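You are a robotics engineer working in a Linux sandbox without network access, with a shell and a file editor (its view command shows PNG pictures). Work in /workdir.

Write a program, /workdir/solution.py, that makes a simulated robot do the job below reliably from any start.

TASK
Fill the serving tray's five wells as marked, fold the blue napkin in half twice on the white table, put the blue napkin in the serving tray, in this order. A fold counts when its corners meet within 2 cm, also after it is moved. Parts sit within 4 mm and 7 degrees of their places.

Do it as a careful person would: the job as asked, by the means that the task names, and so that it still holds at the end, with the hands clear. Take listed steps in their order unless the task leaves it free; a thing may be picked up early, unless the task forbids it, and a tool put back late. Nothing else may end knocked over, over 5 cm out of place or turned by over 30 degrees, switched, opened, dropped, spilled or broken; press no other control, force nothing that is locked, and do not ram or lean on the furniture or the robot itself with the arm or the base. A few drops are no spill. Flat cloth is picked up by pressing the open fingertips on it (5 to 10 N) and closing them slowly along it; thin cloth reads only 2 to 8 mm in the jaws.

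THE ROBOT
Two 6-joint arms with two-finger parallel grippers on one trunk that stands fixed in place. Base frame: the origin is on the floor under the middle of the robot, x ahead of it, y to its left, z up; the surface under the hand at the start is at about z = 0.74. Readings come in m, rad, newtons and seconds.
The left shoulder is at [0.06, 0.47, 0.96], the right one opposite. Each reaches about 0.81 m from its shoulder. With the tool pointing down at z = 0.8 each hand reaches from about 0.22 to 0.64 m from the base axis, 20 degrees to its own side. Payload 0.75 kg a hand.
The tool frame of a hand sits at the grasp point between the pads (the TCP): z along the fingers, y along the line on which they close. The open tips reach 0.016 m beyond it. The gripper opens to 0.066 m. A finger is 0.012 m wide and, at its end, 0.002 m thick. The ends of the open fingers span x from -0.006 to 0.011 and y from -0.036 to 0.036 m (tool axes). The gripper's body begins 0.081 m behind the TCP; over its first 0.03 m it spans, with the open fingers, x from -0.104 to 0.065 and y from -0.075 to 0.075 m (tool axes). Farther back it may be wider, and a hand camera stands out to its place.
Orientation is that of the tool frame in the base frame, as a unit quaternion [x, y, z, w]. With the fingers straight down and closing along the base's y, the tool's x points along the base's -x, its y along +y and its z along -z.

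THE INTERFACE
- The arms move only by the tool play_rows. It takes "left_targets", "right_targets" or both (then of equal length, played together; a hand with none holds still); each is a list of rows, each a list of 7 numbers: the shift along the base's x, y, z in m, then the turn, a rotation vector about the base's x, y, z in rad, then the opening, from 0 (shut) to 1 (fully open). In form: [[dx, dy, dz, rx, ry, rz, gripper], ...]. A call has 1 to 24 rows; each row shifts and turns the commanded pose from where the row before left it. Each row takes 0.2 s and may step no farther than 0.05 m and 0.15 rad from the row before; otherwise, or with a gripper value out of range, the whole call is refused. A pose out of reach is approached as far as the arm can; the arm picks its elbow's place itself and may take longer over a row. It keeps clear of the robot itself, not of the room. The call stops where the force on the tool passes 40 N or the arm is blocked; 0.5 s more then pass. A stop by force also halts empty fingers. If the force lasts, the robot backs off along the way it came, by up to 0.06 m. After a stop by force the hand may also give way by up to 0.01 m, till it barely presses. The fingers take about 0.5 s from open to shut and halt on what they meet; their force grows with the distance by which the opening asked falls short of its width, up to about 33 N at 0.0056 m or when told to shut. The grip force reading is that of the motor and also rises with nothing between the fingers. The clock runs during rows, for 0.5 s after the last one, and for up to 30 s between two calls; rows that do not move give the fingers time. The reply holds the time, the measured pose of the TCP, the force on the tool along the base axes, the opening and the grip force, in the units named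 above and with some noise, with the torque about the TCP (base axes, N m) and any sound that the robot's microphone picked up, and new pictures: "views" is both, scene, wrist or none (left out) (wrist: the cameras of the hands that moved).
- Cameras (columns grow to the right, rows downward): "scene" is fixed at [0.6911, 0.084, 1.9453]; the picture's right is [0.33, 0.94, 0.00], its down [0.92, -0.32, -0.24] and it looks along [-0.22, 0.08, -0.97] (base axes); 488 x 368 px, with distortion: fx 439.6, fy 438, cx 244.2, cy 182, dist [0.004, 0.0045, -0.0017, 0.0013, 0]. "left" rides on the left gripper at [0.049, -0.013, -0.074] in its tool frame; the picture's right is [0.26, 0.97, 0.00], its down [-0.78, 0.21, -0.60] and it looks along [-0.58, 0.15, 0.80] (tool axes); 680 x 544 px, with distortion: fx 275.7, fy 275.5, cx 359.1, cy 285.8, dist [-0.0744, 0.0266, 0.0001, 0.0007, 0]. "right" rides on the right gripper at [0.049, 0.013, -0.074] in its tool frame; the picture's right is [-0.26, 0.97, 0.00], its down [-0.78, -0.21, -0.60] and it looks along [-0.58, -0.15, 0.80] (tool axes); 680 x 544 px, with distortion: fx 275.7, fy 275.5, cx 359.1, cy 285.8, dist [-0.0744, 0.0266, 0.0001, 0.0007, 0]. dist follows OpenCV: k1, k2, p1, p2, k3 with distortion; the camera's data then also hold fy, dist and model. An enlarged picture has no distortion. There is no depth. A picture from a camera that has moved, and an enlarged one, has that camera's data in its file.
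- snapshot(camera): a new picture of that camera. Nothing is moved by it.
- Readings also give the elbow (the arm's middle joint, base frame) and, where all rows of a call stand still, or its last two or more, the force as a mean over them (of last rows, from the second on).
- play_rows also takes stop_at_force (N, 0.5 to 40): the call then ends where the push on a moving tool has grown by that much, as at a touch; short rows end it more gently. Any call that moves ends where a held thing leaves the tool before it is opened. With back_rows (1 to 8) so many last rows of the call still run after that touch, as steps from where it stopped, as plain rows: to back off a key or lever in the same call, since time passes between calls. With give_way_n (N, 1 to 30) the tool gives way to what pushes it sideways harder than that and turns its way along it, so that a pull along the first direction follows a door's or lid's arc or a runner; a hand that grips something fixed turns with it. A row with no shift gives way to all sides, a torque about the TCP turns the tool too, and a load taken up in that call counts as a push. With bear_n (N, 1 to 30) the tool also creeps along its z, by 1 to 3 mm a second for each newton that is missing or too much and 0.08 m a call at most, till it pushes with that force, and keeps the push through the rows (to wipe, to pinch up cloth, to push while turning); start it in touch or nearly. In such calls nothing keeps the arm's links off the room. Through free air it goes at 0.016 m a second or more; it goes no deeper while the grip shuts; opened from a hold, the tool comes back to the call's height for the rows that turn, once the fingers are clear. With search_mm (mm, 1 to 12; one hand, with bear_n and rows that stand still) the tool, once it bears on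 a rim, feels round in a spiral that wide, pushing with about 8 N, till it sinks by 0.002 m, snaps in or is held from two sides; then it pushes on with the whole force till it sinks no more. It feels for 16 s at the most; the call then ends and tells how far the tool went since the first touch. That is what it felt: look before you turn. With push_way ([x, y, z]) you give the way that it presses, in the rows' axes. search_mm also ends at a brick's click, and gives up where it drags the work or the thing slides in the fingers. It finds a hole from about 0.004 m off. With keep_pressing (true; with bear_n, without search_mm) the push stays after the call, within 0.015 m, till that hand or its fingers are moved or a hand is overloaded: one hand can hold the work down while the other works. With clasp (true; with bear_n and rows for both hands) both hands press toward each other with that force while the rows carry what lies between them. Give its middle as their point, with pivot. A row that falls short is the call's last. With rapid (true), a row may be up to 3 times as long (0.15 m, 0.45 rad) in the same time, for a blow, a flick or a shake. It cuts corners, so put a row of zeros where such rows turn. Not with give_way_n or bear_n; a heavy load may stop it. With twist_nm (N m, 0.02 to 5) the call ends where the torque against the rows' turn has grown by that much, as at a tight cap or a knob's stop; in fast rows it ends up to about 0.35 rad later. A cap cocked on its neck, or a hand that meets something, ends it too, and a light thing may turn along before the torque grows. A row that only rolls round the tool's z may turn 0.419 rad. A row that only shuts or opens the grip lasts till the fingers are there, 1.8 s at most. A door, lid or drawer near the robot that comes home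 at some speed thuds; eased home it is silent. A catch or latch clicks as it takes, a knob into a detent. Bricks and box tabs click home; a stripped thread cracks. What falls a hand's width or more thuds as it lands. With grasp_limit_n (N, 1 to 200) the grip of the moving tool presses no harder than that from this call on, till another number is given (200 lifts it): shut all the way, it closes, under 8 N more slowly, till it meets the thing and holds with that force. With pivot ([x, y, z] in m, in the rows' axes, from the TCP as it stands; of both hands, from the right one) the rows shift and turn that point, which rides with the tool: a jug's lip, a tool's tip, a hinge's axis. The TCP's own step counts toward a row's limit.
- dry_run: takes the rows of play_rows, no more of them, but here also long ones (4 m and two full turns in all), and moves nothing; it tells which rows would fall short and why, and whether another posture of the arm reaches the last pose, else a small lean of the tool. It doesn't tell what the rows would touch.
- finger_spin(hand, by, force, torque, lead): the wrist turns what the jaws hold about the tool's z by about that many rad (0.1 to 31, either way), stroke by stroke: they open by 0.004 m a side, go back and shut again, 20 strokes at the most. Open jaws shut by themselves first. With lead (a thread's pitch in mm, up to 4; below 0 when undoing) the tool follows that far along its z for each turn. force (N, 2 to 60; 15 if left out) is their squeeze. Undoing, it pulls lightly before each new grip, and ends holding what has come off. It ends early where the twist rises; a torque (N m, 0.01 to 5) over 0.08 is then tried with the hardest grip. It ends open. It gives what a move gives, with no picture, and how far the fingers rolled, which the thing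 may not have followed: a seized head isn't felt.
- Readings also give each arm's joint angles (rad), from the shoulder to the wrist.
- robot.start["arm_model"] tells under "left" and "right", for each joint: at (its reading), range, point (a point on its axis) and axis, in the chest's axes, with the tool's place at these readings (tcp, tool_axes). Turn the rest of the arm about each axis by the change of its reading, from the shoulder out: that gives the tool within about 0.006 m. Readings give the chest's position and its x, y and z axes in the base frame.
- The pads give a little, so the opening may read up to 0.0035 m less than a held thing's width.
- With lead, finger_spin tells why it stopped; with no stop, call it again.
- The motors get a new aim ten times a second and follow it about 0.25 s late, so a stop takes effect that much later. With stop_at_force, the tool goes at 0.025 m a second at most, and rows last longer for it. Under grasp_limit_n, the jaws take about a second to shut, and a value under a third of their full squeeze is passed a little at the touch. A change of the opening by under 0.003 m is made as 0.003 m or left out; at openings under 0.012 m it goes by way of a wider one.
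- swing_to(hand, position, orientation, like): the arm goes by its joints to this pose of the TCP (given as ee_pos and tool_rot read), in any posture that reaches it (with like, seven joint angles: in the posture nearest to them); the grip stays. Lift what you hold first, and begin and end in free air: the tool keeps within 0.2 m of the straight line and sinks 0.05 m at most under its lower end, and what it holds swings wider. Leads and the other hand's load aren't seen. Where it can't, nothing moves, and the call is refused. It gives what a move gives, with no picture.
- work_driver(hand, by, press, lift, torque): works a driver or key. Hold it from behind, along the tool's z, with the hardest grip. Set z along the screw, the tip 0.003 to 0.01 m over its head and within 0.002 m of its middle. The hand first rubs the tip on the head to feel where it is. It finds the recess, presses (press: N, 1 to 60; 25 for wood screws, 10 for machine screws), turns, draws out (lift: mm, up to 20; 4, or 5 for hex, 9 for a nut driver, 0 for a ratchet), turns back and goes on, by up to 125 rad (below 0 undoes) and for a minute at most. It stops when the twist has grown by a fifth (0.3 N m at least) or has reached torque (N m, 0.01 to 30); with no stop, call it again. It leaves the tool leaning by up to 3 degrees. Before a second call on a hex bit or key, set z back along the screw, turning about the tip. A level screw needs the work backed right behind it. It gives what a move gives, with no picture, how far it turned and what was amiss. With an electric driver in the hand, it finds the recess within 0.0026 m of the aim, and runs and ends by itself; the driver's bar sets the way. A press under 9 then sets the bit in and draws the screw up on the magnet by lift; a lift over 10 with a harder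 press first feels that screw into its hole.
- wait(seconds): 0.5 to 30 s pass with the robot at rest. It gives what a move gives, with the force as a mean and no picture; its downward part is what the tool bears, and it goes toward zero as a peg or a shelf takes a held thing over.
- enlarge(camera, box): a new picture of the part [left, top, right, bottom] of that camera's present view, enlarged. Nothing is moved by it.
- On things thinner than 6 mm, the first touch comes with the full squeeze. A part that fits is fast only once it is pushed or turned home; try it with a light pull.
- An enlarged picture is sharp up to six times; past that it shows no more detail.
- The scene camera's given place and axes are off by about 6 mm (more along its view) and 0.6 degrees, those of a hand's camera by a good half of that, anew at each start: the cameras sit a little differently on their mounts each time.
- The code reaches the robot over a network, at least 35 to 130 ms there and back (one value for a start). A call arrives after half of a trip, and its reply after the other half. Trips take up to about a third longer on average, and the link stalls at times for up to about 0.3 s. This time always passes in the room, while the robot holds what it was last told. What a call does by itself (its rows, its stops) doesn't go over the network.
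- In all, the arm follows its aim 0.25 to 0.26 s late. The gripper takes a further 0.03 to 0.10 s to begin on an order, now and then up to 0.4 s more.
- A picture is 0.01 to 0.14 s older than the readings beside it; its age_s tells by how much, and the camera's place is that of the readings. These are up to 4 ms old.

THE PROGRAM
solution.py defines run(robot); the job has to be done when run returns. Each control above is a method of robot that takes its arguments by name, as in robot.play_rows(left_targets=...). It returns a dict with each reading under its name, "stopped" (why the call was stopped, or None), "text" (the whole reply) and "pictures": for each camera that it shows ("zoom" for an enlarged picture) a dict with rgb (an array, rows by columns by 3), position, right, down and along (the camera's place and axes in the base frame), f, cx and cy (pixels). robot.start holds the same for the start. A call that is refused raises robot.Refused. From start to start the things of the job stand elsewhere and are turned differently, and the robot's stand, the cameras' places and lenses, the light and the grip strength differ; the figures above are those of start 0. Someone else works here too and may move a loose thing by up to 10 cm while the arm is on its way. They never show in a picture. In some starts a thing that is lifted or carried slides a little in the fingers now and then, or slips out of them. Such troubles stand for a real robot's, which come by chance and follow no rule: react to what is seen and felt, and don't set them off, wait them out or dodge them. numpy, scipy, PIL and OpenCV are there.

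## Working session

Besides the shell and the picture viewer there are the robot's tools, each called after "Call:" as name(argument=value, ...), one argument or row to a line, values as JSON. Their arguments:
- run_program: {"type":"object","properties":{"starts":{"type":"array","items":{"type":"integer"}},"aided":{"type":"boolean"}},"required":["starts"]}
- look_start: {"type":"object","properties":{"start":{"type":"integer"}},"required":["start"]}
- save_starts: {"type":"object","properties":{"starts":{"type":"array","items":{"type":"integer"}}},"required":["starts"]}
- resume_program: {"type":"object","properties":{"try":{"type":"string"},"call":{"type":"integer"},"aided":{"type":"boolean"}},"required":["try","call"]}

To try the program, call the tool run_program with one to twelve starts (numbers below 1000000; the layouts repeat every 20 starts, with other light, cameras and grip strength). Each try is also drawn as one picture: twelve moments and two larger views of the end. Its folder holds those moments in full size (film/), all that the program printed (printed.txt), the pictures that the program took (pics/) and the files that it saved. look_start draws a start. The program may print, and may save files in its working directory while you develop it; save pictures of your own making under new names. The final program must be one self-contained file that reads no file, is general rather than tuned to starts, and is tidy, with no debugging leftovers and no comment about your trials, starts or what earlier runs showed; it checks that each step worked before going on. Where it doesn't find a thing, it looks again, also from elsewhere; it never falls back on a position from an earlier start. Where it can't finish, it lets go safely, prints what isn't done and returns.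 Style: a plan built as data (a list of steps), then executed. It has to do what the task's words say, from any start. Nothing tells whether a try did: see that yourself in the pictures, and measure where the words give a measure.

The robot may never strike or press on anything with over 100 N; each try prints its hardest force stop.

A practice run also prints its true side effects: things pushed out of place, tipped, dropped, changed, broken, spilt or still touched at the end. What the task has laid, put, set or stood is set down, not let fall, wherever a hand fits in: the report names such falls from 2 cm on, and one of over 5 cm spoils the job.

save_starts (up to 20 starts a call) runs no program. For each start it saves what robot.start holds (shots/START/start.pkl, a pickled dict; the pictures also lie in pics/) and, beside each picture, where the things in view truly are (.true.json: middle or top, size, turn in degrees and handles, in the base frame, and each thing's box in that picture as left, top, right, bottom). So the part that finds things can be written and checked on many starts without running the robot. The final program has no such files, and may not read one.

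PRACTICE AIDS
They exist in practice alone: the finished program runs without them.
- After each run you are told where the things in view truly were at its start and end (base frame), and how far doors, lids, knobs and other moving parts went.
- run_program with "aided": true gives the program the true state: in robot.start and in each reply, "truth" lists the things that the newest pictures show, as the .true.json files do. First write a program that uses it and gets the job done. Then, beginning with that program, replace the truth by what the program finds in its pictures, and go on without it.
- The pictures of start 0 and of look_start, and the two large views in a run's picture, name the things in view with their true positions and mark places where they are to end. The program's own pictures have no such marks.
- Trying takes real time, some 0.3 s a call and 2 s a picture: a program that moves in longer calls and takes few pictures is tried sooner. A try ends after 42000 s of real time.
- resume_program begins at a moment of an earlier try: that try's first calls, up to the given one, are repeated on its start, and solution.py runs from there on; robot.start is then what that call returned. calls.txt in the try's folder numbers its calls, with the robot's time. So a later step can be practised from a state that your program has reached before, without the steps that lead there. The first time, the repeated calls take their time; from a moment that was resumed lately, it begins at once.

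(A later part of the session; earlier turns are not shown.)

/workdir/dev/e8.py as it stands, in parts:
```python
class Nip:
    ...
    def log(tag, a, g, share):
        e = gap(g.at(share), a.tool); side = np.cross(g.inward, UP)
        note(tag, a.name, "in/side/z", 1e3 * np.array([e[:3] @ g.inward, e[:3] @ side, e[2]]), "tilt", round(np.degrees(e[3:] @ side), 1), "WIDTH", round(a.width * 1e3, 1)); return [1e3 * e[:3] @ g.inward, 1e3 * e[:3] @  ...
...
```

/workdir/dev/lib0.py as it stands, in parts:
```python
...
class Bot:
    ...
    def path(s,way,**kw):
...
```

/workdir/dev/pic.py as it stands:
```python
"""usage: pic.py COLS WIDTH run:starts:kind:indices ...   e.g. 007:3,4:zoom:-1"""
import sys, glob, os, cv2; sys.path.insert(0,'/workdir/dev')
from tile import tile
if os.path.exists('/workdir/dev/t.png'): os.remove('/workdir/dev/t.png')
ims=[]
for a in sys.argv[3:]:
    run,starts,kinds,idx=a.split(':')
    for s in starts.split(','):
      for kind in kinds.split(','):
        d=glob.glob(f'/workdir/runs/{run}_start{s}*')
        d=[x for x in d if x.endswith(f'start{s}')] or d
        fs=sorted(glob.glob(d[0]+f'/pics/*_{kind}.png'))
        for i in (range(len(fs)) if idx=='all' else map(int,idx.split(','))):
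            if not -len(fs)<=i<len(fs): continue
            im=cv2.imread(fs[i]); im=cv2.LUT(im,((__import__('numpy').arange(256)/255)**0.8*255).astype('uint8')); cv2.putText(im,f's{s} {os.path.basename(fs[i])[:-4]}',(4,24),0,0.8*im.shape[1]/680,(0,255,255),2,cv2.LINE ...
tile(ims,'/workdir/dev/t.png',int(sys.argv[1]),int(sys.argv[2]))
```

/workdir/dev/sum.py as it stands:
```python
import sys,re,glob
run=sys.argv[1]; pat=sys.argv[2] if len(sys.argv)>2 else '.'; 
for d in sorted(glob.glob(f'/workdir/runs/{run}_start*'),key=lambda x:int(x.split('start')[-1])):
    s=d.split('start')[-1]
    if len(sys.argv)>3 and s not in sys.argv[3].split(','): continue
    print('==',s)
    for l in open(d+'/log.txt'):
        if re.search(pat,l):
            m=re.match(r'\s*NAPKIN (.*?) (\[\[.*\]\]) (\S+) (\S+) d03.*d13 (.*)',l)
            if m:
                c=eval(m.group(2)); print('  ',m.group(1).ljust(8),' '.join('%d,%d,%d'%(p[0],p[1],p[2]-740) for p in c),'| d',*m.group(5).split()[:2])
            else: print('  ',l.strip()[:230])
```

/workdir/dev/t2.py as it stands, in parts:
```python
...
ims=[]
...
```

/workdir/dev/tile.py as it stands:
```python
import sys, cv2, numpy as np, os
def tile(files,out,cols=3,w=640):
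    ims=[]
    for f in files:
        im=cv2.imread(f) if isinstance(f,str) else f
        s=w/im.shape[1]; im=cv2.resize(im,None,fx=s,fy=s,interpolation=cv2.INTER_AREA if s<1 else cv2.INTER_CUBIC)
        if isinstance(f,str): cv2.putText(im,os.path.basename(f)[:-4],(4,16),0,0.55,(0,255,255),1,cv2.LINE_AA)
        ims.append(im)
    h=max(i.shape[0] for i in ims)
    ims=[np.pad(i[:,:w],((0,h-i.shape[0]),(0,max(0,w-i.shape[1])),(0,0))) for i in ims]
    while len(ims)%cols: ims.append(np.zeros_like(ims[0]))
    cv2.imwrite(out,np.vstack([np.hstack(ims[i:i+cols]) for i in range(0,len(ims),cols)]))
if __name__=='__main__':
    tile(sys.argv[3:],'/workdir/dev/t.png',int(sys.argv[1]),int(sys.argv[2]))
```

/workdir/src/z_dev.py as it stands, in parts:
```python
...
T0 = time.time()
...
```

```bash
cd /workdir && cat > dev/rec.py <<'EOF'
import sys,glob,json,numpy as np
np.set_printoptions(precision=0,suppress=True,linewidth=220)
run=sys.argv[1]; R=[]
for d in sorted(glob.glob(f'/workdir/runs/{run}_start*'),key=lambda x:int(x.split('start')[-1])):
    for l in open(d+'/log.txt'):
        if l.startswith('REC'): R.append(json.loads(l[4:]))
def loc(r,k,o=None):
    o=np.array(r['before'])[0]*[1,1,0]+[0,0,.74] if o is None else o
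    return (1e3*(np.array(r[k])-o)@np.array(r['axes']).T).round().astype(int)
f=lambda a:' '.join('%3d,%3d,%2d'%tuple(p) for p in a)
for kind in (0,1,2):
  for arm in ('left','right'):
    print('--- kind',('along','across','diag')[kind],arm,'  [B | T] relative to B before; lifted relative to tip')
    for r in R:
        if r['kind']!=kind or r['arm']!=arm or r['cycle']>int(sys.argv[2]): continue
        print('s%2d c%d F%d sh%.1f th%.1f h%2d in%d sw%.1f'%(r['start'],r['cycle'],r['force'],1e3*r['shut'],1e3*r['thick'],1e3*r['height'],1e3*r['inset'],r['sweep']),'| T0',f(loc(r,'before')[1:]),'| lift',f(loc(r,'lifted',np.array(r['tip']))),'w%.1f'%(1e3*r['width']),'| after',f(loc(r,'after')),'| e %.0f %.0f'%(r['pressed'][0],r['closed'][0]))
EOF
python3 dev/rec.py 019 2
```

```text
--- kind along left   [B | T] relative to B before; lifted relative to tip
s 0 c0 F5 sh3.5 th2.6 h18 in30 sw0.7 | T0  -8,  1, 2 | lift  32, 28,-39  24, 30,-38 w3.8 | after -14,  1, 1 -22,  4, 1 | e -0 -2
s 0 c1 F9 sh3.5 th2.6 h18 in42 sw1.1 | T0  -8,  3, 1 | lift  -1, 13,10   0, 13,23 w3.0 | after -12,  9,14 -18,  7,10 | e -3 -6
s 0 c2 F5 sh0.0 th2.6 h18 in30 sw1.1 | T0  -6, -2,10 | lift  -1,  5,23  -1, 11,24 w2.3 | after   5, -4,11  -9, -3,15 | e -0 -0
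s 3 c0 F9 sh3.5 th1.2 h 6 in30 sw0.7 | T0  -8,  2, 2 | lift   0, 14, 7   1, 10,23 w3.5 | after  -5, -8, 8 -10, -3,22 | e -0 6
s 3 c1 F5 sh0.0 th1.2 h18 in30 sw0.7 | T0  -5,  5,22 | lift   5, 25, 4  -4, 30,28 w2.5 | after  -3,  4,10  -2, 10,16 | e -1 3
s 3 c2 F9 sh0.0 th1.2 h18 in42 sw1.1 | T0   1,  6,16 | lift   1, 22,12  -1, 29,42 w2.1 | after -16, -6, 1  -1, -1,13 | e -1 1
s 9 c0 F9 sh0.0 th2.6 h18 in30 sw0.7 | T0 -11,  6, 2 | lift   5, 20, 5   1, 26, 6 w1.9 | after  -4, -4,10 -14,  0, 8 | e -2 -2
s 9 c1 F5 sh3.5 th2.6 h18 in42 sw1.1 | T0 -10,  4, 8 | lift   0, 21,16  -6, 28,32 w3.1 | after  -4,  8, 1 -15, 22, 6 | e -0 -3
s 9 c2 F9 sh3.5 th1.2 h18 in30 sw1.1 | T0 -10, 14, 6 | lift   8, 27,10  -5, 30,32 w3.1 | after   1, 14, 2 -10, 27, 5 | e 1 2
s15 c0 F9 sh3.5 th2.6 h18 in42 sw0.7 | T0  -8,  1, 2 | lift   5, 18, 2   0, 10,26 w8.5 | after -33, -2, 1 -30, -7, 2 | e 0 1
s15 c1 F5 sh3.5 th1.2 h18 in42 sw1.1 | T0   3, -5, 2 | lift   3, 24, 1   8, 16,10 w3.6 | after -15,  0, 1  -8, -5, 6 | e 0 4
s15 c2 F9 sh0.0 th2.6 h 6 in42 sw0.7 | T0   7, -5, 6 | lift   1, 29,-2   7, 19, 7 w3.2 | after  28, -1,10  -8,-15,45 | e -2 -1
--- kind along right   [B | T] relative to B before; lifted relative to tip
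s 0 c0 F5 sh0.0 th1.2 h 6 in30 sw1.1 | T0   9,  1, 1 | lift  22, 33,-26   5, 22,-5 w2.3 | after   1,  4, 1   2,  0, 2 | e 1 2
s 0 c1 F9 sh3.5 th2.6 h18 in42 sw1.1 | T0   1, -4, 2 | lift  10, 22,-1   5, 21, 7 w3.8 | after  -4,  0, 1   2, -5, 1 | e -2 -7
s 0 c2 F5 sh3.5 th2.6 h 6 in42 sw1.1 | T0   6, -5, 1 | lift   5, 21,-2   8, 23,-3 w3.4 | after -13, -4, 1 -12, -2, 1 | e 0 -2
s 5 c0 F9 sh3.5 th2.6 h 6 in42 sw0.7 | T0   9,  3, 1 | lift   0, 17, 6   6, 22, 2 w2.7 | after  39,  5,21  41, -1,26 | e -2 -1
s 5 c1 F5 sh0.0 th1.2 h 6 in30 sw1.1 | T0   2, -6,26 | lift   3, 20,24   2, 25,14 w1.9 | after  -1, -1,13   2, -7,15 | e -0 2
s 5 c2 F9 sh0.0 th1.2 h18 in30 sw1.1 | T0   3, -6,15 | lift  16, 20,-4  11, 28,15 w2.3 | after   0, 13, 1   1,  5,23 | e -1 -1
s 7 c0 F9 sh3.5 th2.6 h 6 in30 sw0.7 | T0  10,  2, 1 | lift  18, 32,-31  27, 31,-27 w3.6 | after  -8, -2, 1   0, -4, 5 | e -1 -4
s 7 c1 F5 sh3.5 th1.2 h18 in30 sw1.1 | T0   8, -2, 5 | lift  20, 33,-35   0, 11,20 w3.6 | after -10,  6, 1   4, -8,11 | e -1 0
s 7 c2 F9 sh0.0 th2.6 h 6 in30 sw1.1 | T0  14,-14,11 | lift  16, 43,-29   1, 11,25 w2.0 | after  -8,  1, 1  10,-18,11 | e -0 -1
s 9 c0 F9 sh3.5 th2.6 h18 in42 sw1.1 | T0  11, -2, 1 | lift   2, 17, 9   2, 17,11 w3.1 | after  -7,  7, 3  -5,  4, 2 | e -2 -2
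s 9 c1 F5 sh3.5 th1.2 h 6 in42 sw1.1 | T0   2, -3, 2 | lift   9, 23,-2   5, 23,10 w2.5 | after  -2,  7, 1   6,  1, 1 | e 1 1
s 9 c2 F9 sh0.0 th1.2 h18 in30 sw1.1 | T0   8, -6, 1 | lift   7, 28, 1   7, 23,-1 w9.6 | after   4,  4, 1   0, -1, 9 | e 0 -2
--- kind across left   [B | T] relative to B before; lifted relative to tip
s 1 c0 F9 sh0.0 th2.6 h18 in42 sw0.7 | T0  -8,  2, 2 | lift  17,  1, 2   6,  1, 8 w2.2 | after  -9,-13, 1 -12,-15, 9 | e -1 -11
s 1 c1 F5 sh3.5 th1.2 h 6 in42 sw0.7 | T0  -3, -2, 9 | lift  15,  2,13  21,  6, 6 w3.2 | after  -7,-27,19  -8,-14, 4 | e 3 1
s 1 c2 F9 sh3.5 th2.6 h18 in42 sw1.1 | T0  -1, 13, 4 | lift  15,  5,14  16,  5, 7 w5.0 | after  -6,  7,14  -7, 11, 2 | e 1 -10
s 4 c0 F5 sh3.5 th2.6 h18 in42 sw1.1 | T0 -10,  2, 2 | lift   8,  3,13 -12,  3,13 w3.6 | after  -9,-18,17 -25, -8,10 | e 1 -7
s 4 c1 F9 sh0.0 th1.2 h18 in42 sw1.1 | T0 -16, 10,10 | lift  18,  5,22  17,  7,13 w3.4 | after  -6,  0, 1 -14,  8, 7 | e 3 -2
s 4 c2 F5 sh0.0 th2.6 h 6 in30 sw1.1 | T0  -8,  8, 7 | lift  21,  3,10  19,  5, 0 w3.6 | after  -8,  1,12  -8,  7, 3 | e 1 -7
s 7 c0 F9 sh3.5 th2.6 h18 in42 sw1.1 | T0  -9,  2, 2 | lift  21,  9,-1  10,  2,10 w3.2 | after   2,-18, 2 -10,-27,10 | e 1 -11
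s 7 c1 F5 sh0.0 th2.6 h18 in30 sw1.1 | T0 -12, -9,10 | lift  29,  6, 0  14,  2,14 w2.8 | after  -1,-13, 6 -12, -9, 3 | e 2 -10
s 7 c2 F9 sh3.5 th1.2 h 6 in30 sw1.1 | T0 -11,  4, 3 | lift  26,  0,-7  16, 12,-7 w3.2 | after  10,-11, 1 -10, 15, 1 | e -2 -7
s10 c0 F5 sh3.5 th2.6 h 6 in30 sw1.1 | T0 -12,  7, 1 | lift  21, 27,-37   1,  0,-7 w3.7 | after  -9, -4, 1 -28,-12, 5 | e 2 -7
s10 c1 F9 sh0.0 th1.2 h 6 in42 sw1.1 | T0 -19, -8, 5 | lift  27, 10,11  14,  3,10 w3.1 | after   1,-24, 7 -17,-27, 4 | e 2 -4
s10 c2 F5 sh0.0 th2.6 h 6 in30 sw1.1 | T0 -18, -3, 4 | lift  35,  8,-3  16,  2, 8 w2.4 | after   0, -4, 1 -20, -5, 2 | e 1 -9
--- kind across right   [B | T] relative to B before; lifted relative to tip
s 1 c0 F9 sh0.0 th2.6 h18 in30 sw0.7 | T0  10,  3, 1 | lift   3, 17,-26  13, 18,-26 w0.0 | after -10,-36, 1  -1,-36, 1 | e -0 -8
s 1 c1 F5 sh0.0 th2.6 h18 in30 sw0.7 | T0   9,  0, 1 | lift  14, -1, 7  21, -4,17 w1.6 | after   4,-18,12   6,-16,20 | e 1 -9
s 1 c2 F9 sh0.0 th1.2 h18 in30 sw0.7 | T0   2,  2,20 | lift  14, -1, 1  22,  3,-3 w3.0 | after   0,-24,11   8,-15, 4 | e -1 -5
s 3 c0 F9 sh3.5 th2.6 h18 in30 sw0.7 | T0   9,  1, 1 | lift  21, 20,-16  20,  4,-7 w3.7 | after  -9, -1, 1  -9,  6, 7 | e 2 -12
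s 3 c1 F5 sh0.0 th2.6 h18 in30 sw0.7 | T0   0,  7, 7 | lift  12,  1, 6  16, -1,28 w2.1 | after  -2,-20, 5  -2, -8,13 | e 1 -8
s 3 c2 F9 sh0.0 th2.6 h18 in30 sw1.1 | T0   0, 12,13 | lift  15,  1,-1   5,  0,23 w2.8 | after  -9,-17, 1  -5,-12,19 | e 3 -9
s 8 c0 F5 sh0.0 th2.6 h18 in42 sw1.1 | T0  12, -2, 1 | lift  14,  2,-4  26,  5, 1 w5.4 | after   1,-32, 1  13,-33, 1 | e 1 -9
s 8 c1 F9 sh0.0 th1.2 h 6 in42 sw1.1 | T0  12, -1, 1 | lift  13,  1, 3  24,  9, 8 w3.0 | after -10,-33, 1  11,-19, 1 | e 2 -3
s 8 c2 F5 sh0.0 th1.2 h 6 in42 sw1.1 | T0  21, 14, 1 | lift  22,  1,11  39,  3, 9 w2.4 | after   3,-17, 3  21,-14, 1 | e 1 -5
s10 c0 F5 sh3.5 th2.6 h 6 in42 sw1.1 | T0  11,  0, 1 | lift  15,  0, 2  24,  7, 2 w3.4 | after  -9,-23,13   7,-12,15 | e -2 -8
s10 c1 F9 sh3.5 th1.2 h 6 in42 sw1.1 | T0  16, 11,15 | lift  13,  3, 1  29, 12, 9 w6.5 | after -10,-30, 1   2, -6, 1 | e 2 -6
s10 c2 F5 sh3.5 th2.6 h18 in42 sw1.1 | T0  12, 24, 1 | lift  11, -1,14  38,  8, 0 w3.4 | after  -2,-12,10  25,-23, 1 | e 1 -9
--- kind diag left   [B | T] relative to B before; lifted relative to tip
s 2 c0 F5 sh3.5 th1.2 h 6 in30 sw1.1 | T0 -12,  0, 2 | lift  -1, -1, 8  -3,  2,11 w3.5 | after -11,-10, 1 -22, -7, 2 | e 1 0
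s 2 c1 F9 sh3.5 th2.6 h18 in30 sw1.1 | T0 -11,  3, 2 | lift   4, -4,-1  -4,  4, 9 w2.8 | after   2,  3, 1 -10, 10, 1 | e -1 -11
s 2 c2 F5 sh0.0 th2.6 h 6 in30 sw1.1 | T0 -12,  7, 1 | lift   3, -4,-2  -7,  6,-2 w2.8 | after -24,-33,12 -16,-21, 1 | e -1 -9
s 5 c0 F9 sh3.5 th2.6 h 6 in42 sw1.1 | T0  -9,  3, 2 | lift  -2,  1,19  -7,  9, 5 w3.4 | after -59,  3, 6 -79,  7, 1 | e -1 -12
s 5 c1 F5 sh0.0 th1.2 h18 in30 sw0.7 | T0 -20,  4, 1 | lift   1, -1,14  -5,  6,21 w2.3 | after -10,  6,12 -23,  7, 1 | e 1 1
s 5 c2 F9 sh0.0 th2.6 h18 in30 sw0.7 | T0 -13,  1, 1 | lift   3, -4, 9   3, -3, 7 w2.7 | after  -8, -6,12 -14,-12, 3 | e -0 -8
s 8 c0 F5 sh3.5 th1.2 h 6 in42 sw0.7 | T0 -11,  1, 2 | lift   8, -5,23   0,  1,10 w3.0 | after -18,-16, 1 -26,-14, 1 | e -0 -0
s 8 c1 F9 sh0.0 th1.2 h18 in30 sw1.1 | T0  -8,  2, 1 | lift   7, -8,13  -2,  1, 0 w2.4 | after -13,-10,15 -13, -1, 5 | e 1 -2
s 8 c2 F5 sh3.5 th1.2 h18 in30 sw0.7 | T0   0,  9, 5 | lift  -1,  2,28  -3,  3,15 w2.7 | after  -3, 11, 1  -7, 12, 1 | e -0 1
s11 c0 F9 sh0.0 th1.2 h18 in30 sw1.1 | T0  -9,  2, 2 | lift   0,  1,15  -1,  4,11 w2.9 | after  -8,  0, 1 -17,  2, 1 | e -0 -6
s11 c1 F5 sh0.0 th2.6 h18 in30 sw1.1 | T0  -9,  2, 1 | lift   6, -4, 0   1,  2, 6 w2.0 | after  -5,  2, 2 -18, -1, 2 | e -0 -8
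s11 c2 F9 sh3.5 th1.2 h 6 in42 sw1.1 | T0 -13, -3, 2 | lift  -6, 11,27  -3,  8,29 w3.7 | after  -8, -3, 1  -9, -5, 5 | e -1 -3
--- kind diag right   [B | T] relative to B before; lifted relative to tip
s 2 c0 F5 sh3.5 th1.2 h 6 in30 sw1.1 | T0  11,  2, 1 | lift  -1,  3, 0   7, -3,19 w3.2 | after -18,-14, 1   4, -9, 1 | e 0 -0
s 2 c1 F9 sh0.0 th2.6 h 6 in30 sw1.1 | T0  22,  5, 1 | lift  -3,  5,-2   7, -5,-1 w2.4 | after -10,  0, 1   6, -5, 1 | e -1 -13
s 2 c2 F5 sh0.0 th2.6 h18 in42 sw1.1 | T0  16, -5, 1 | lift  -3,  5,-1   9, -6, 6 w2.1 | after  -2,-10, 1   2,-29, 1 | e 1 -8
s 4 c0 F5 sh3.5 th2.6 h 6 in30 sw1.1 | T0  10,  1, 1 | lift  19, 28,-32   3,  1, 5 w3.6 | after  -9,  1, 2  -2,  0, 1 | e -1 -8
s 4 c1 F9 sh0.0 th2.6 h18 in30 sw1.1 | T0   7, -1, 1 | lift  -1,  4,10   4,  0,20 w2.5 | after  -2, -9, 1   8, -6, 2 | e -0 -12
s 4 c2 F5 sh0.0 th1.2 h18 in42 sw1.1 | T0  10,  3, 2 | lift  -2,  6,10   2,  2, 4 w2.8 | after  -9, -8, 9  -2,-11, 1 | e -0 -1
s11 c0 F9 sh3.5 th2.6 h 6 in30 sw0.7 | T0   9,  1, 1 | lift   1,  3, 6   4,  0, 2 w3.1 | after -15, -4,16  -4, -6,12 | e 1 -7
s11 c1 F5 sh0.0 th2.6 h18 in42 sw1.1 | T0  11, -2,12 | lift  -6,  8,26   2,  5,36 w2.0 | after  -1, -3, 9  11, -9, 4 | e 1 -6
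s11 c2 F9 sh3.5 th2.6 h 6 in42 sw0.7 | T0  12, -6, 4 | lift  -4,  9,22   9,  0,10 w7.0 | after  -8,-13,15  -1,-28, 4 | e 3 -8
s15 c0 F9 sh0.0 th1.2 h 6 in30 sw1.1 | T0   9,  0, 1 | lift  -1,  5, 3   5,  0, 1 w2.2 | after  11, 10,21 -14,  6, 5 | e -0 -4
s15 c1 F5 sh0.0 th2.6 h 6 in30 sw1.1 | T0 -25, -4, 5 | lift  11, -4,22   6, -2,11 w2.1 | after  -9, -1,16 -18, -2,12 | e 2 -9
s15 c2 F9 sh3.5 th2.6 h18 in42 sw0.7 | T0  -9, -1,12 | lift   3,  3,18  14, -5,33 w3.6 | after -39,  5,16 -42, 12,16 | e 0 -10
```

```bash
cd /workdir && for s in 0 5; do grep -E '^\[' runs/019_start$s/log.txt | tail -1 | cut -c1-40; done; cat > dev/recpic.py <<'EOF'
import sys,glob,json,numpy as np,cv2,os
sys.path.insert(0,'/workdir/dev')
from tile import tile
run=sys.argv[1]; ims=[]
for spec in sys.argv[2:]:
    s,arm,c=spec.split(':'); arm={'l':'left','r':'right'}[arm]
    d=f'/workdir/runs/{run}_start{s}'
    r=[json.loads(l[4:]) for l in open(d+'/log.txt') if l.startswith('REC')]; r=[x for x in r if x['arm']==arm and x['cycle']==int(c)][0]
    fs=sorted(glob.glob(d+f'/pics/*_{arm}.png')); n=[int(os.path.basename(f)[:3]) for f in fs]
    last=len(fs)-7*(5-int(c))
    for f in fs[last-6:last]:
        im=cv2.imread(f)[40:400,130:590].copy(); cv2.putText(im,f'{spec} {os.path.basename(f)[:3]}',(4,24),0,0.7,(0,255,255),2,cv2.LINE_AA); ims.append(im)
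tile(ims,'/workdir/dev/t.png',6,330)
EOF
python3 dev/recpic.py 019 15:l:0 0:l:1 9:r:0 5:r:0 3:l:2 8:l:0
```

```text
[74] t=143.8 (2020) | l [ 244.2  553.1 1
[76] t=154.1 (2103) | l [ 241.5  553.  1
```

View /workdir/dev/t.png

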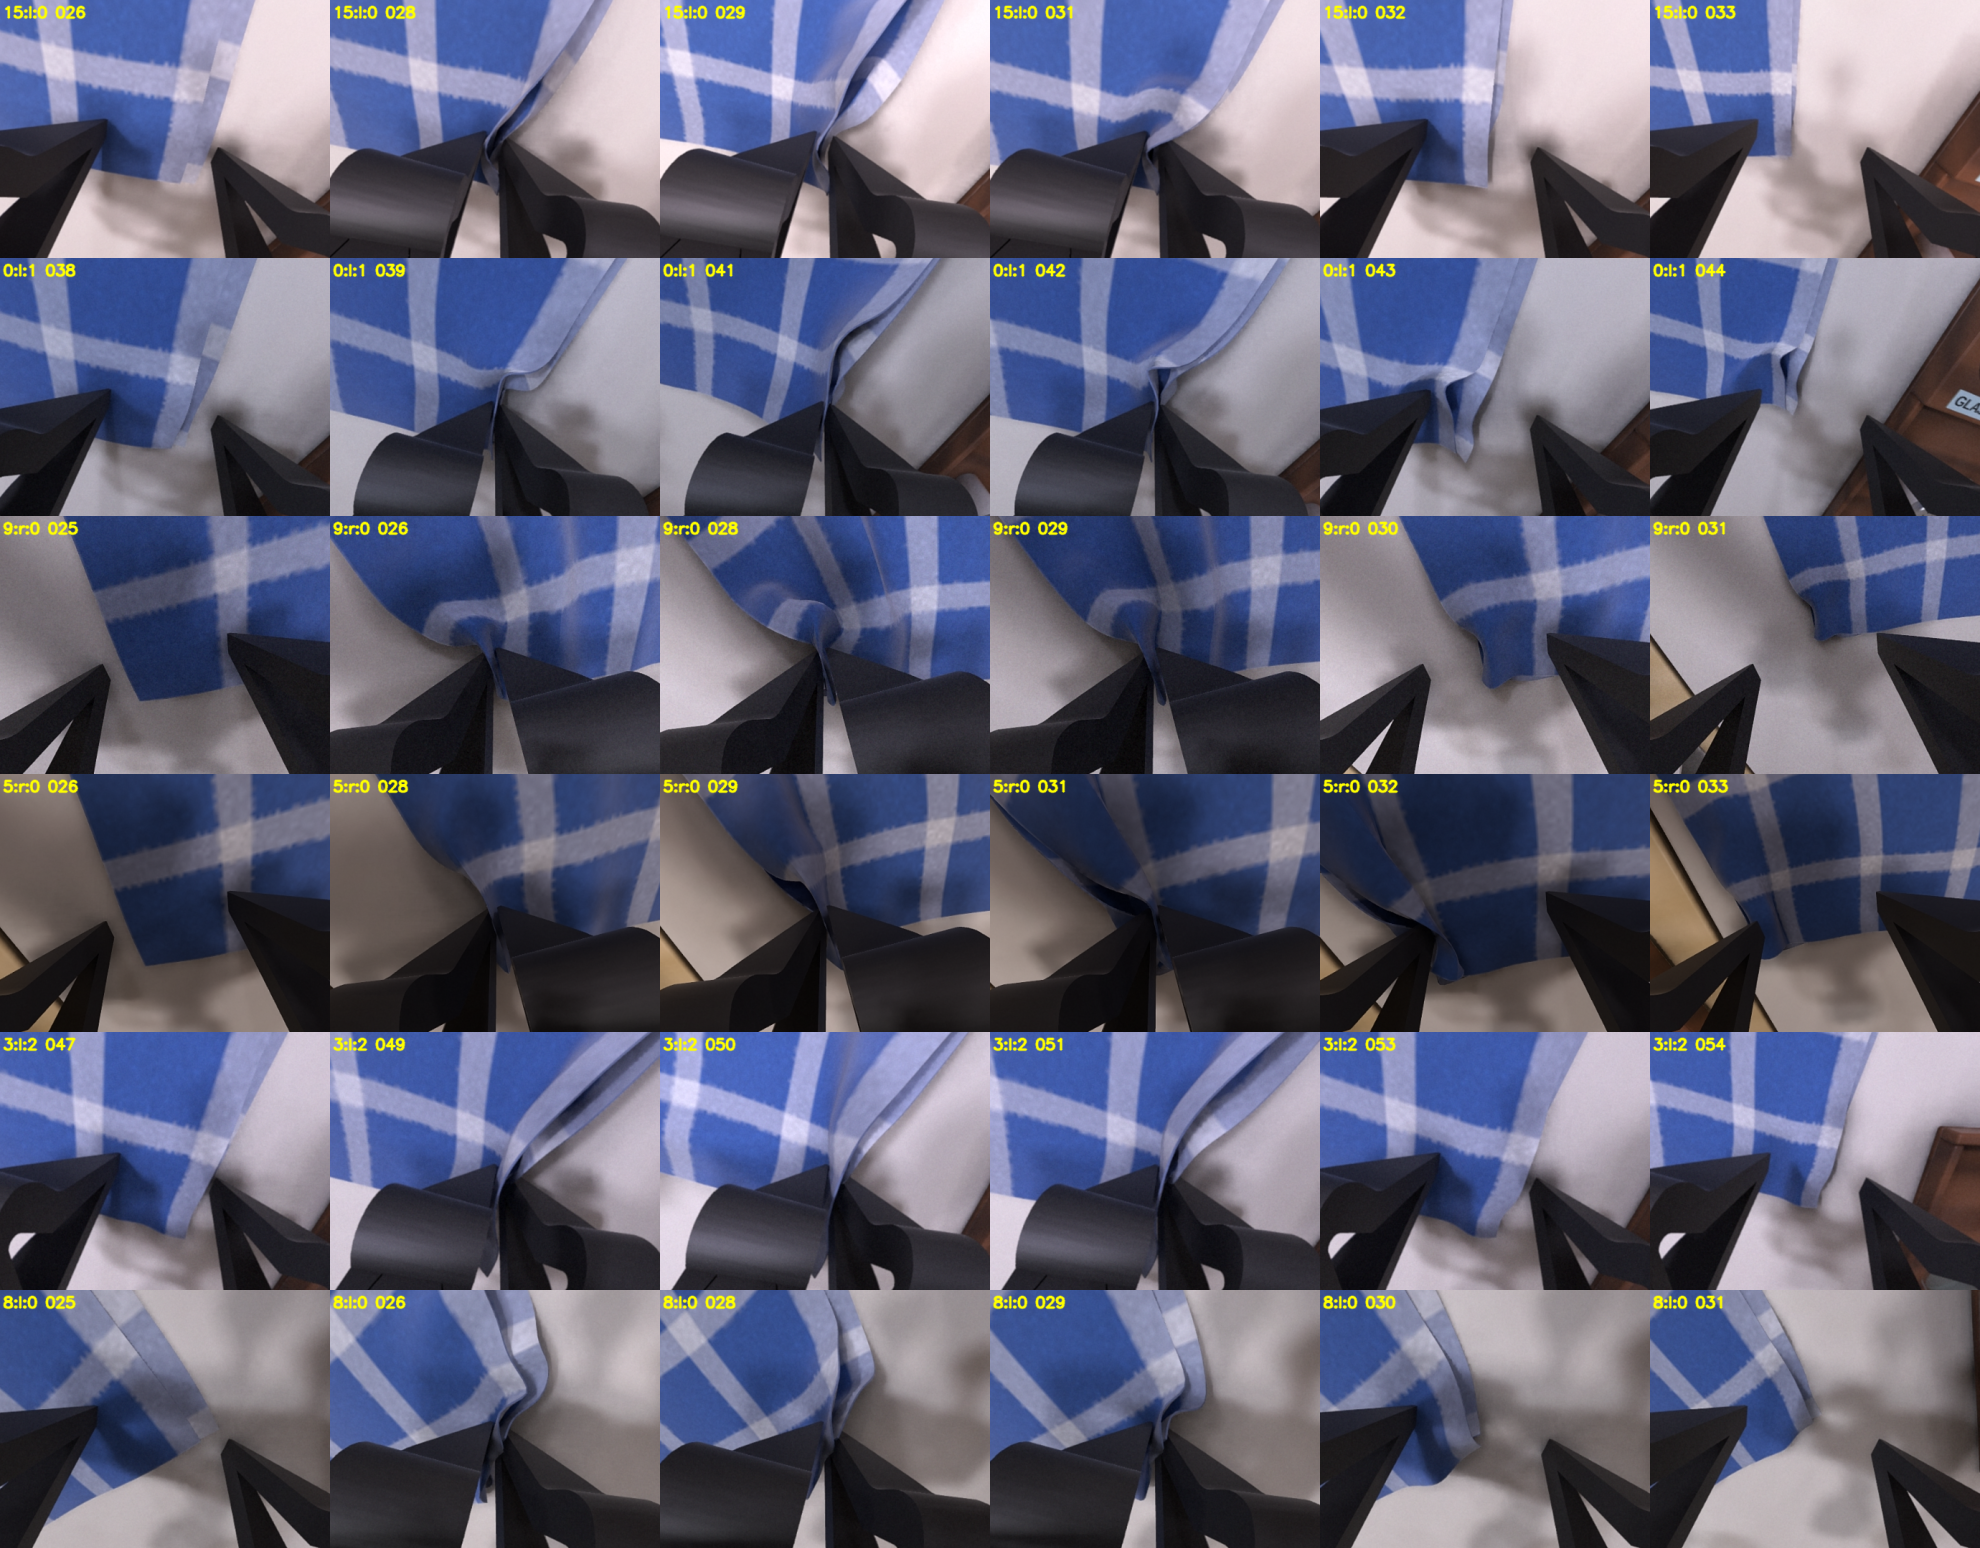

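```bash
cd /workdir && grep -n "def fold2" -A28 dev/e4.py; python3 dev/sum.py 014 'VARIANT|NAPKIN|WORST|FAIL|WIDTH' 4,5,7,8,9,10,11 | awk '/VARIANT/{print; n=0} /==/{print} /fold1/{n=1} n{print}' | cut -c1-100
```

```text
== 4
   VARIANT 0.062 4 (0.018, 0.14) 1 0.004
   fold1    460,129,1 476,-234,1 478,-253,1 480,110,1 | d 28 19
== 5
== 5
   VARIANT 0.062 7 (0.018, 0.14) 2 0.004
   fold1    476,117,1 478,-246,1 480,-254,1 479,109,2 | d 9 8
   closed left [ 1.  -0.2  2. ] [-0.2 -0.6 -0. ] WIDTH 3.4
   closed right [0.4 4.  0.2] [ 0.4 -0.7  0.2] WIDTH 3.0
   closed   459,101,1 485,-216,1 492,-213,1 467,91,1 | d 13 8
   hanging  575,-104,20 572,-89,24 558,-99,37 577,-104,38 | d 18 22
   laid     517,-119,1 511,-105,1 491,-125,1 501,-124,2 | d 17 28
   fold2    517,-119,1 511,-105,1 491,-125,1 500,-124,2 | d 18 28
   WORST fold2 28 [[12, -1], [6, 13], [-14, -7], [-5, -6]]
   closed left [2.1 1.8 3.1] [ 0.4 -0.2  0.4] WIDTH 6.8
   closed   517,-119,1 512,-105,1 491,-126,1 500,-121,3 | d 17 30
   hanging  530,91,71 482,105,85 492,63,49 531,67,76 | d 25 56
   laid     449,143,1 398,134,1 416,26,0 458,108,1 | d 36 109
   moved    450,143,1 398,134,1 416,26,0 454,116,2 | d 27 109
   WORST moved 122 [[20, 38], [-32, 29], [-14, -79], [24, 11]]
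== 7
== 7
   VARIANT 0.047 5 (0.018, 0.14) 1 0.0
   fold1    485,131,1 487,-233,1 488,-242,1 488,121,2 | d 10 9
   closed left [ 2.  -3.3  1.6] [-0.4 -0.8 -0.4] WIDTH 1.6
   closed right [ 2.1 -0.1  0. ] [ 0.2 -0.4 -0.1] WIDTH 1.6
   closed   464,128,1 496,-215,1 497,-220,2 481,109,1 | d 25 5
   hanging  546,130,1 555,5,1 581,-77,29 581,-74,31 | d 209 90
   laid     499,133,1 485,5,1 509,-103,1 527,-97,1 | d 232 111
   fold2    500,133,2 485,5,1 509,-103,1 527,-99,1 | d 234 111
   WORST fold2 236 [[-5, 149], [-20, 21], [4, -87], [22, -83]]
== 8
== 8
   VARIANT 0.062 4 (0.018, 0.14) 2 0.0
   fold1    470,124,1 469,-239,11 449,-245,1 473,111,1 | d 13 23
== 9
== 9
   VARIANT 0.062 7 (0.018, 0.14) 0 0.0
   fold1    470,131,1 474,-232,1 482,-241,1 481,122,1 | d 14 12
   closed left [ 2.5 -4.   1.4] [-0.9 -0.8 -0.1] WIDTH 5.0
   closed right [ 0.3  2.4 -0.7] [ 0.  -0.6  0.1] WIDTH 10.2
   closed   455,117,1 489,-204,1 499,-208,2 468,105,1 | d 18 11
   hanging  544,13,1 500,46,1 572,-66,10 595,-89,39 | d 120 133
   laid     532,39,1 469,54,1 469,-75,1 503,-98,2 | d 140 129
   fold2    533,38,1 469,54,1 470,-75,1 503,-96,2 | d 137 129
   WORST fold2 154 [[39, 58], [-25, 74], [-24, -55], [9, -76]]
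== 10
== 10
   VARIANT 0.062 5 (0.028, 0.15) 1 0.0
   fold1    465,142,1 471,-221,1 469,-227,1 474,134,1 | d 12 6
   closed left [ 0.1 -2.3  3.3] [ 0.2 -0.4 -0.5] WIDTH 8.5
   closed right [0.2 3.3 0.9] [ 0.1 -0.6  0.2] WIDTH 3.1
   closed   459,126,1 492,-181,1 493,-185,2 470,114,1 | d 16 4
   hanging  587,-55,2 585,-54,21 575,-47,16 589,-59,17 | d 16 13
   laid     531,-80,1 508,-80,2 508,-77,1 516,-90,2 | d 18 3
   fold2    531,-80,1 508,-80,2 508,-77,1 516,-90,3 | d 18 3
   WORST fold2 23 [[15, 2], [-8, 2], [-8, 5], [0, -8]]
   closed left [-1.1 -1.7  2.9] [ 0.3 -0.1 -0. ] WIDTH 3.7
   closed   526,-75,1 506,-79,2 506,-76,1 510,-84,3 | d 18 3
   hanging  606,69,27 583,52,29 549,48,28 595,54,40 | d 23 34
   laid     532,138,1 532,99,1 509,72,1 530,97,4 | d 41 35
   moved    531,137,1 532,98,1 508,72,1 527,97,4 | d 40 35
   WORST moved 69 [[6, 36], [8, -3], [-16, -29], [2, -4]]
== 11
== 11
   VARIANT 0.047 5 (0.018, 0.14) 2 0.0
   fold1    471,110,1 472,-253,1 475,-263,1 478,100,1 | d 12 10
   closed left [ 0.2 -3.3 -0.4] [-0.5 -0.6 -0.1] WIDTH 1.8
   closed right [ 0.5  0.4 -2.8] [0.2 0.1 0.6] WIDTH 1.5
   closed   453,105,1 475,-241,1 485,-240,1 467,89,1 | d 21 10
   hanging  572,111,1 507,32,1 582,-98,33 579,-87,34 | d 201 153
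   laid     562,137,1 457,46,1 507,-111,1 515,-118,3 | d 259 165
   fold2    563,138,1 457,46,1 507,-111,1 516,-118,3 | d 260 165
   WORST fold2 260 [[52, 149], [-54, 57], [-4, -100], [5, -107]]
```

```bash
cd /workdir && ls runs/014_start1/pics/*.png | xargs -n1 basename | tr '\n' ' '; python3 dev/pic.py 5 400 014:1:left,right:8,9,10,11,12,13,14 014:1:zoom:1,2 014:1:scene:3,4
```

```text
000_left.png 000_right.png 000_scene.png 002_zoom.png 003_left.png 003_right.png 009_left.png 009_right.png 010_left.png 010_right.png 012_left.png 012_right.png 013_left.png 013_right.png 013_scene.png 015_left.png 015_right.png 015_scene.png 017_left.png 017_right.png 020_zoom.png 021_left.png 021_right.png 027_left.png 027_right.png 028_left.png 028_right.png 030_left.png 030_right.png 031_left.png 031_right.png 031_scene.png 033_left.png 033_right.png 033_scene.png 035_left.png 035_right.png 038_zoom.png 
```

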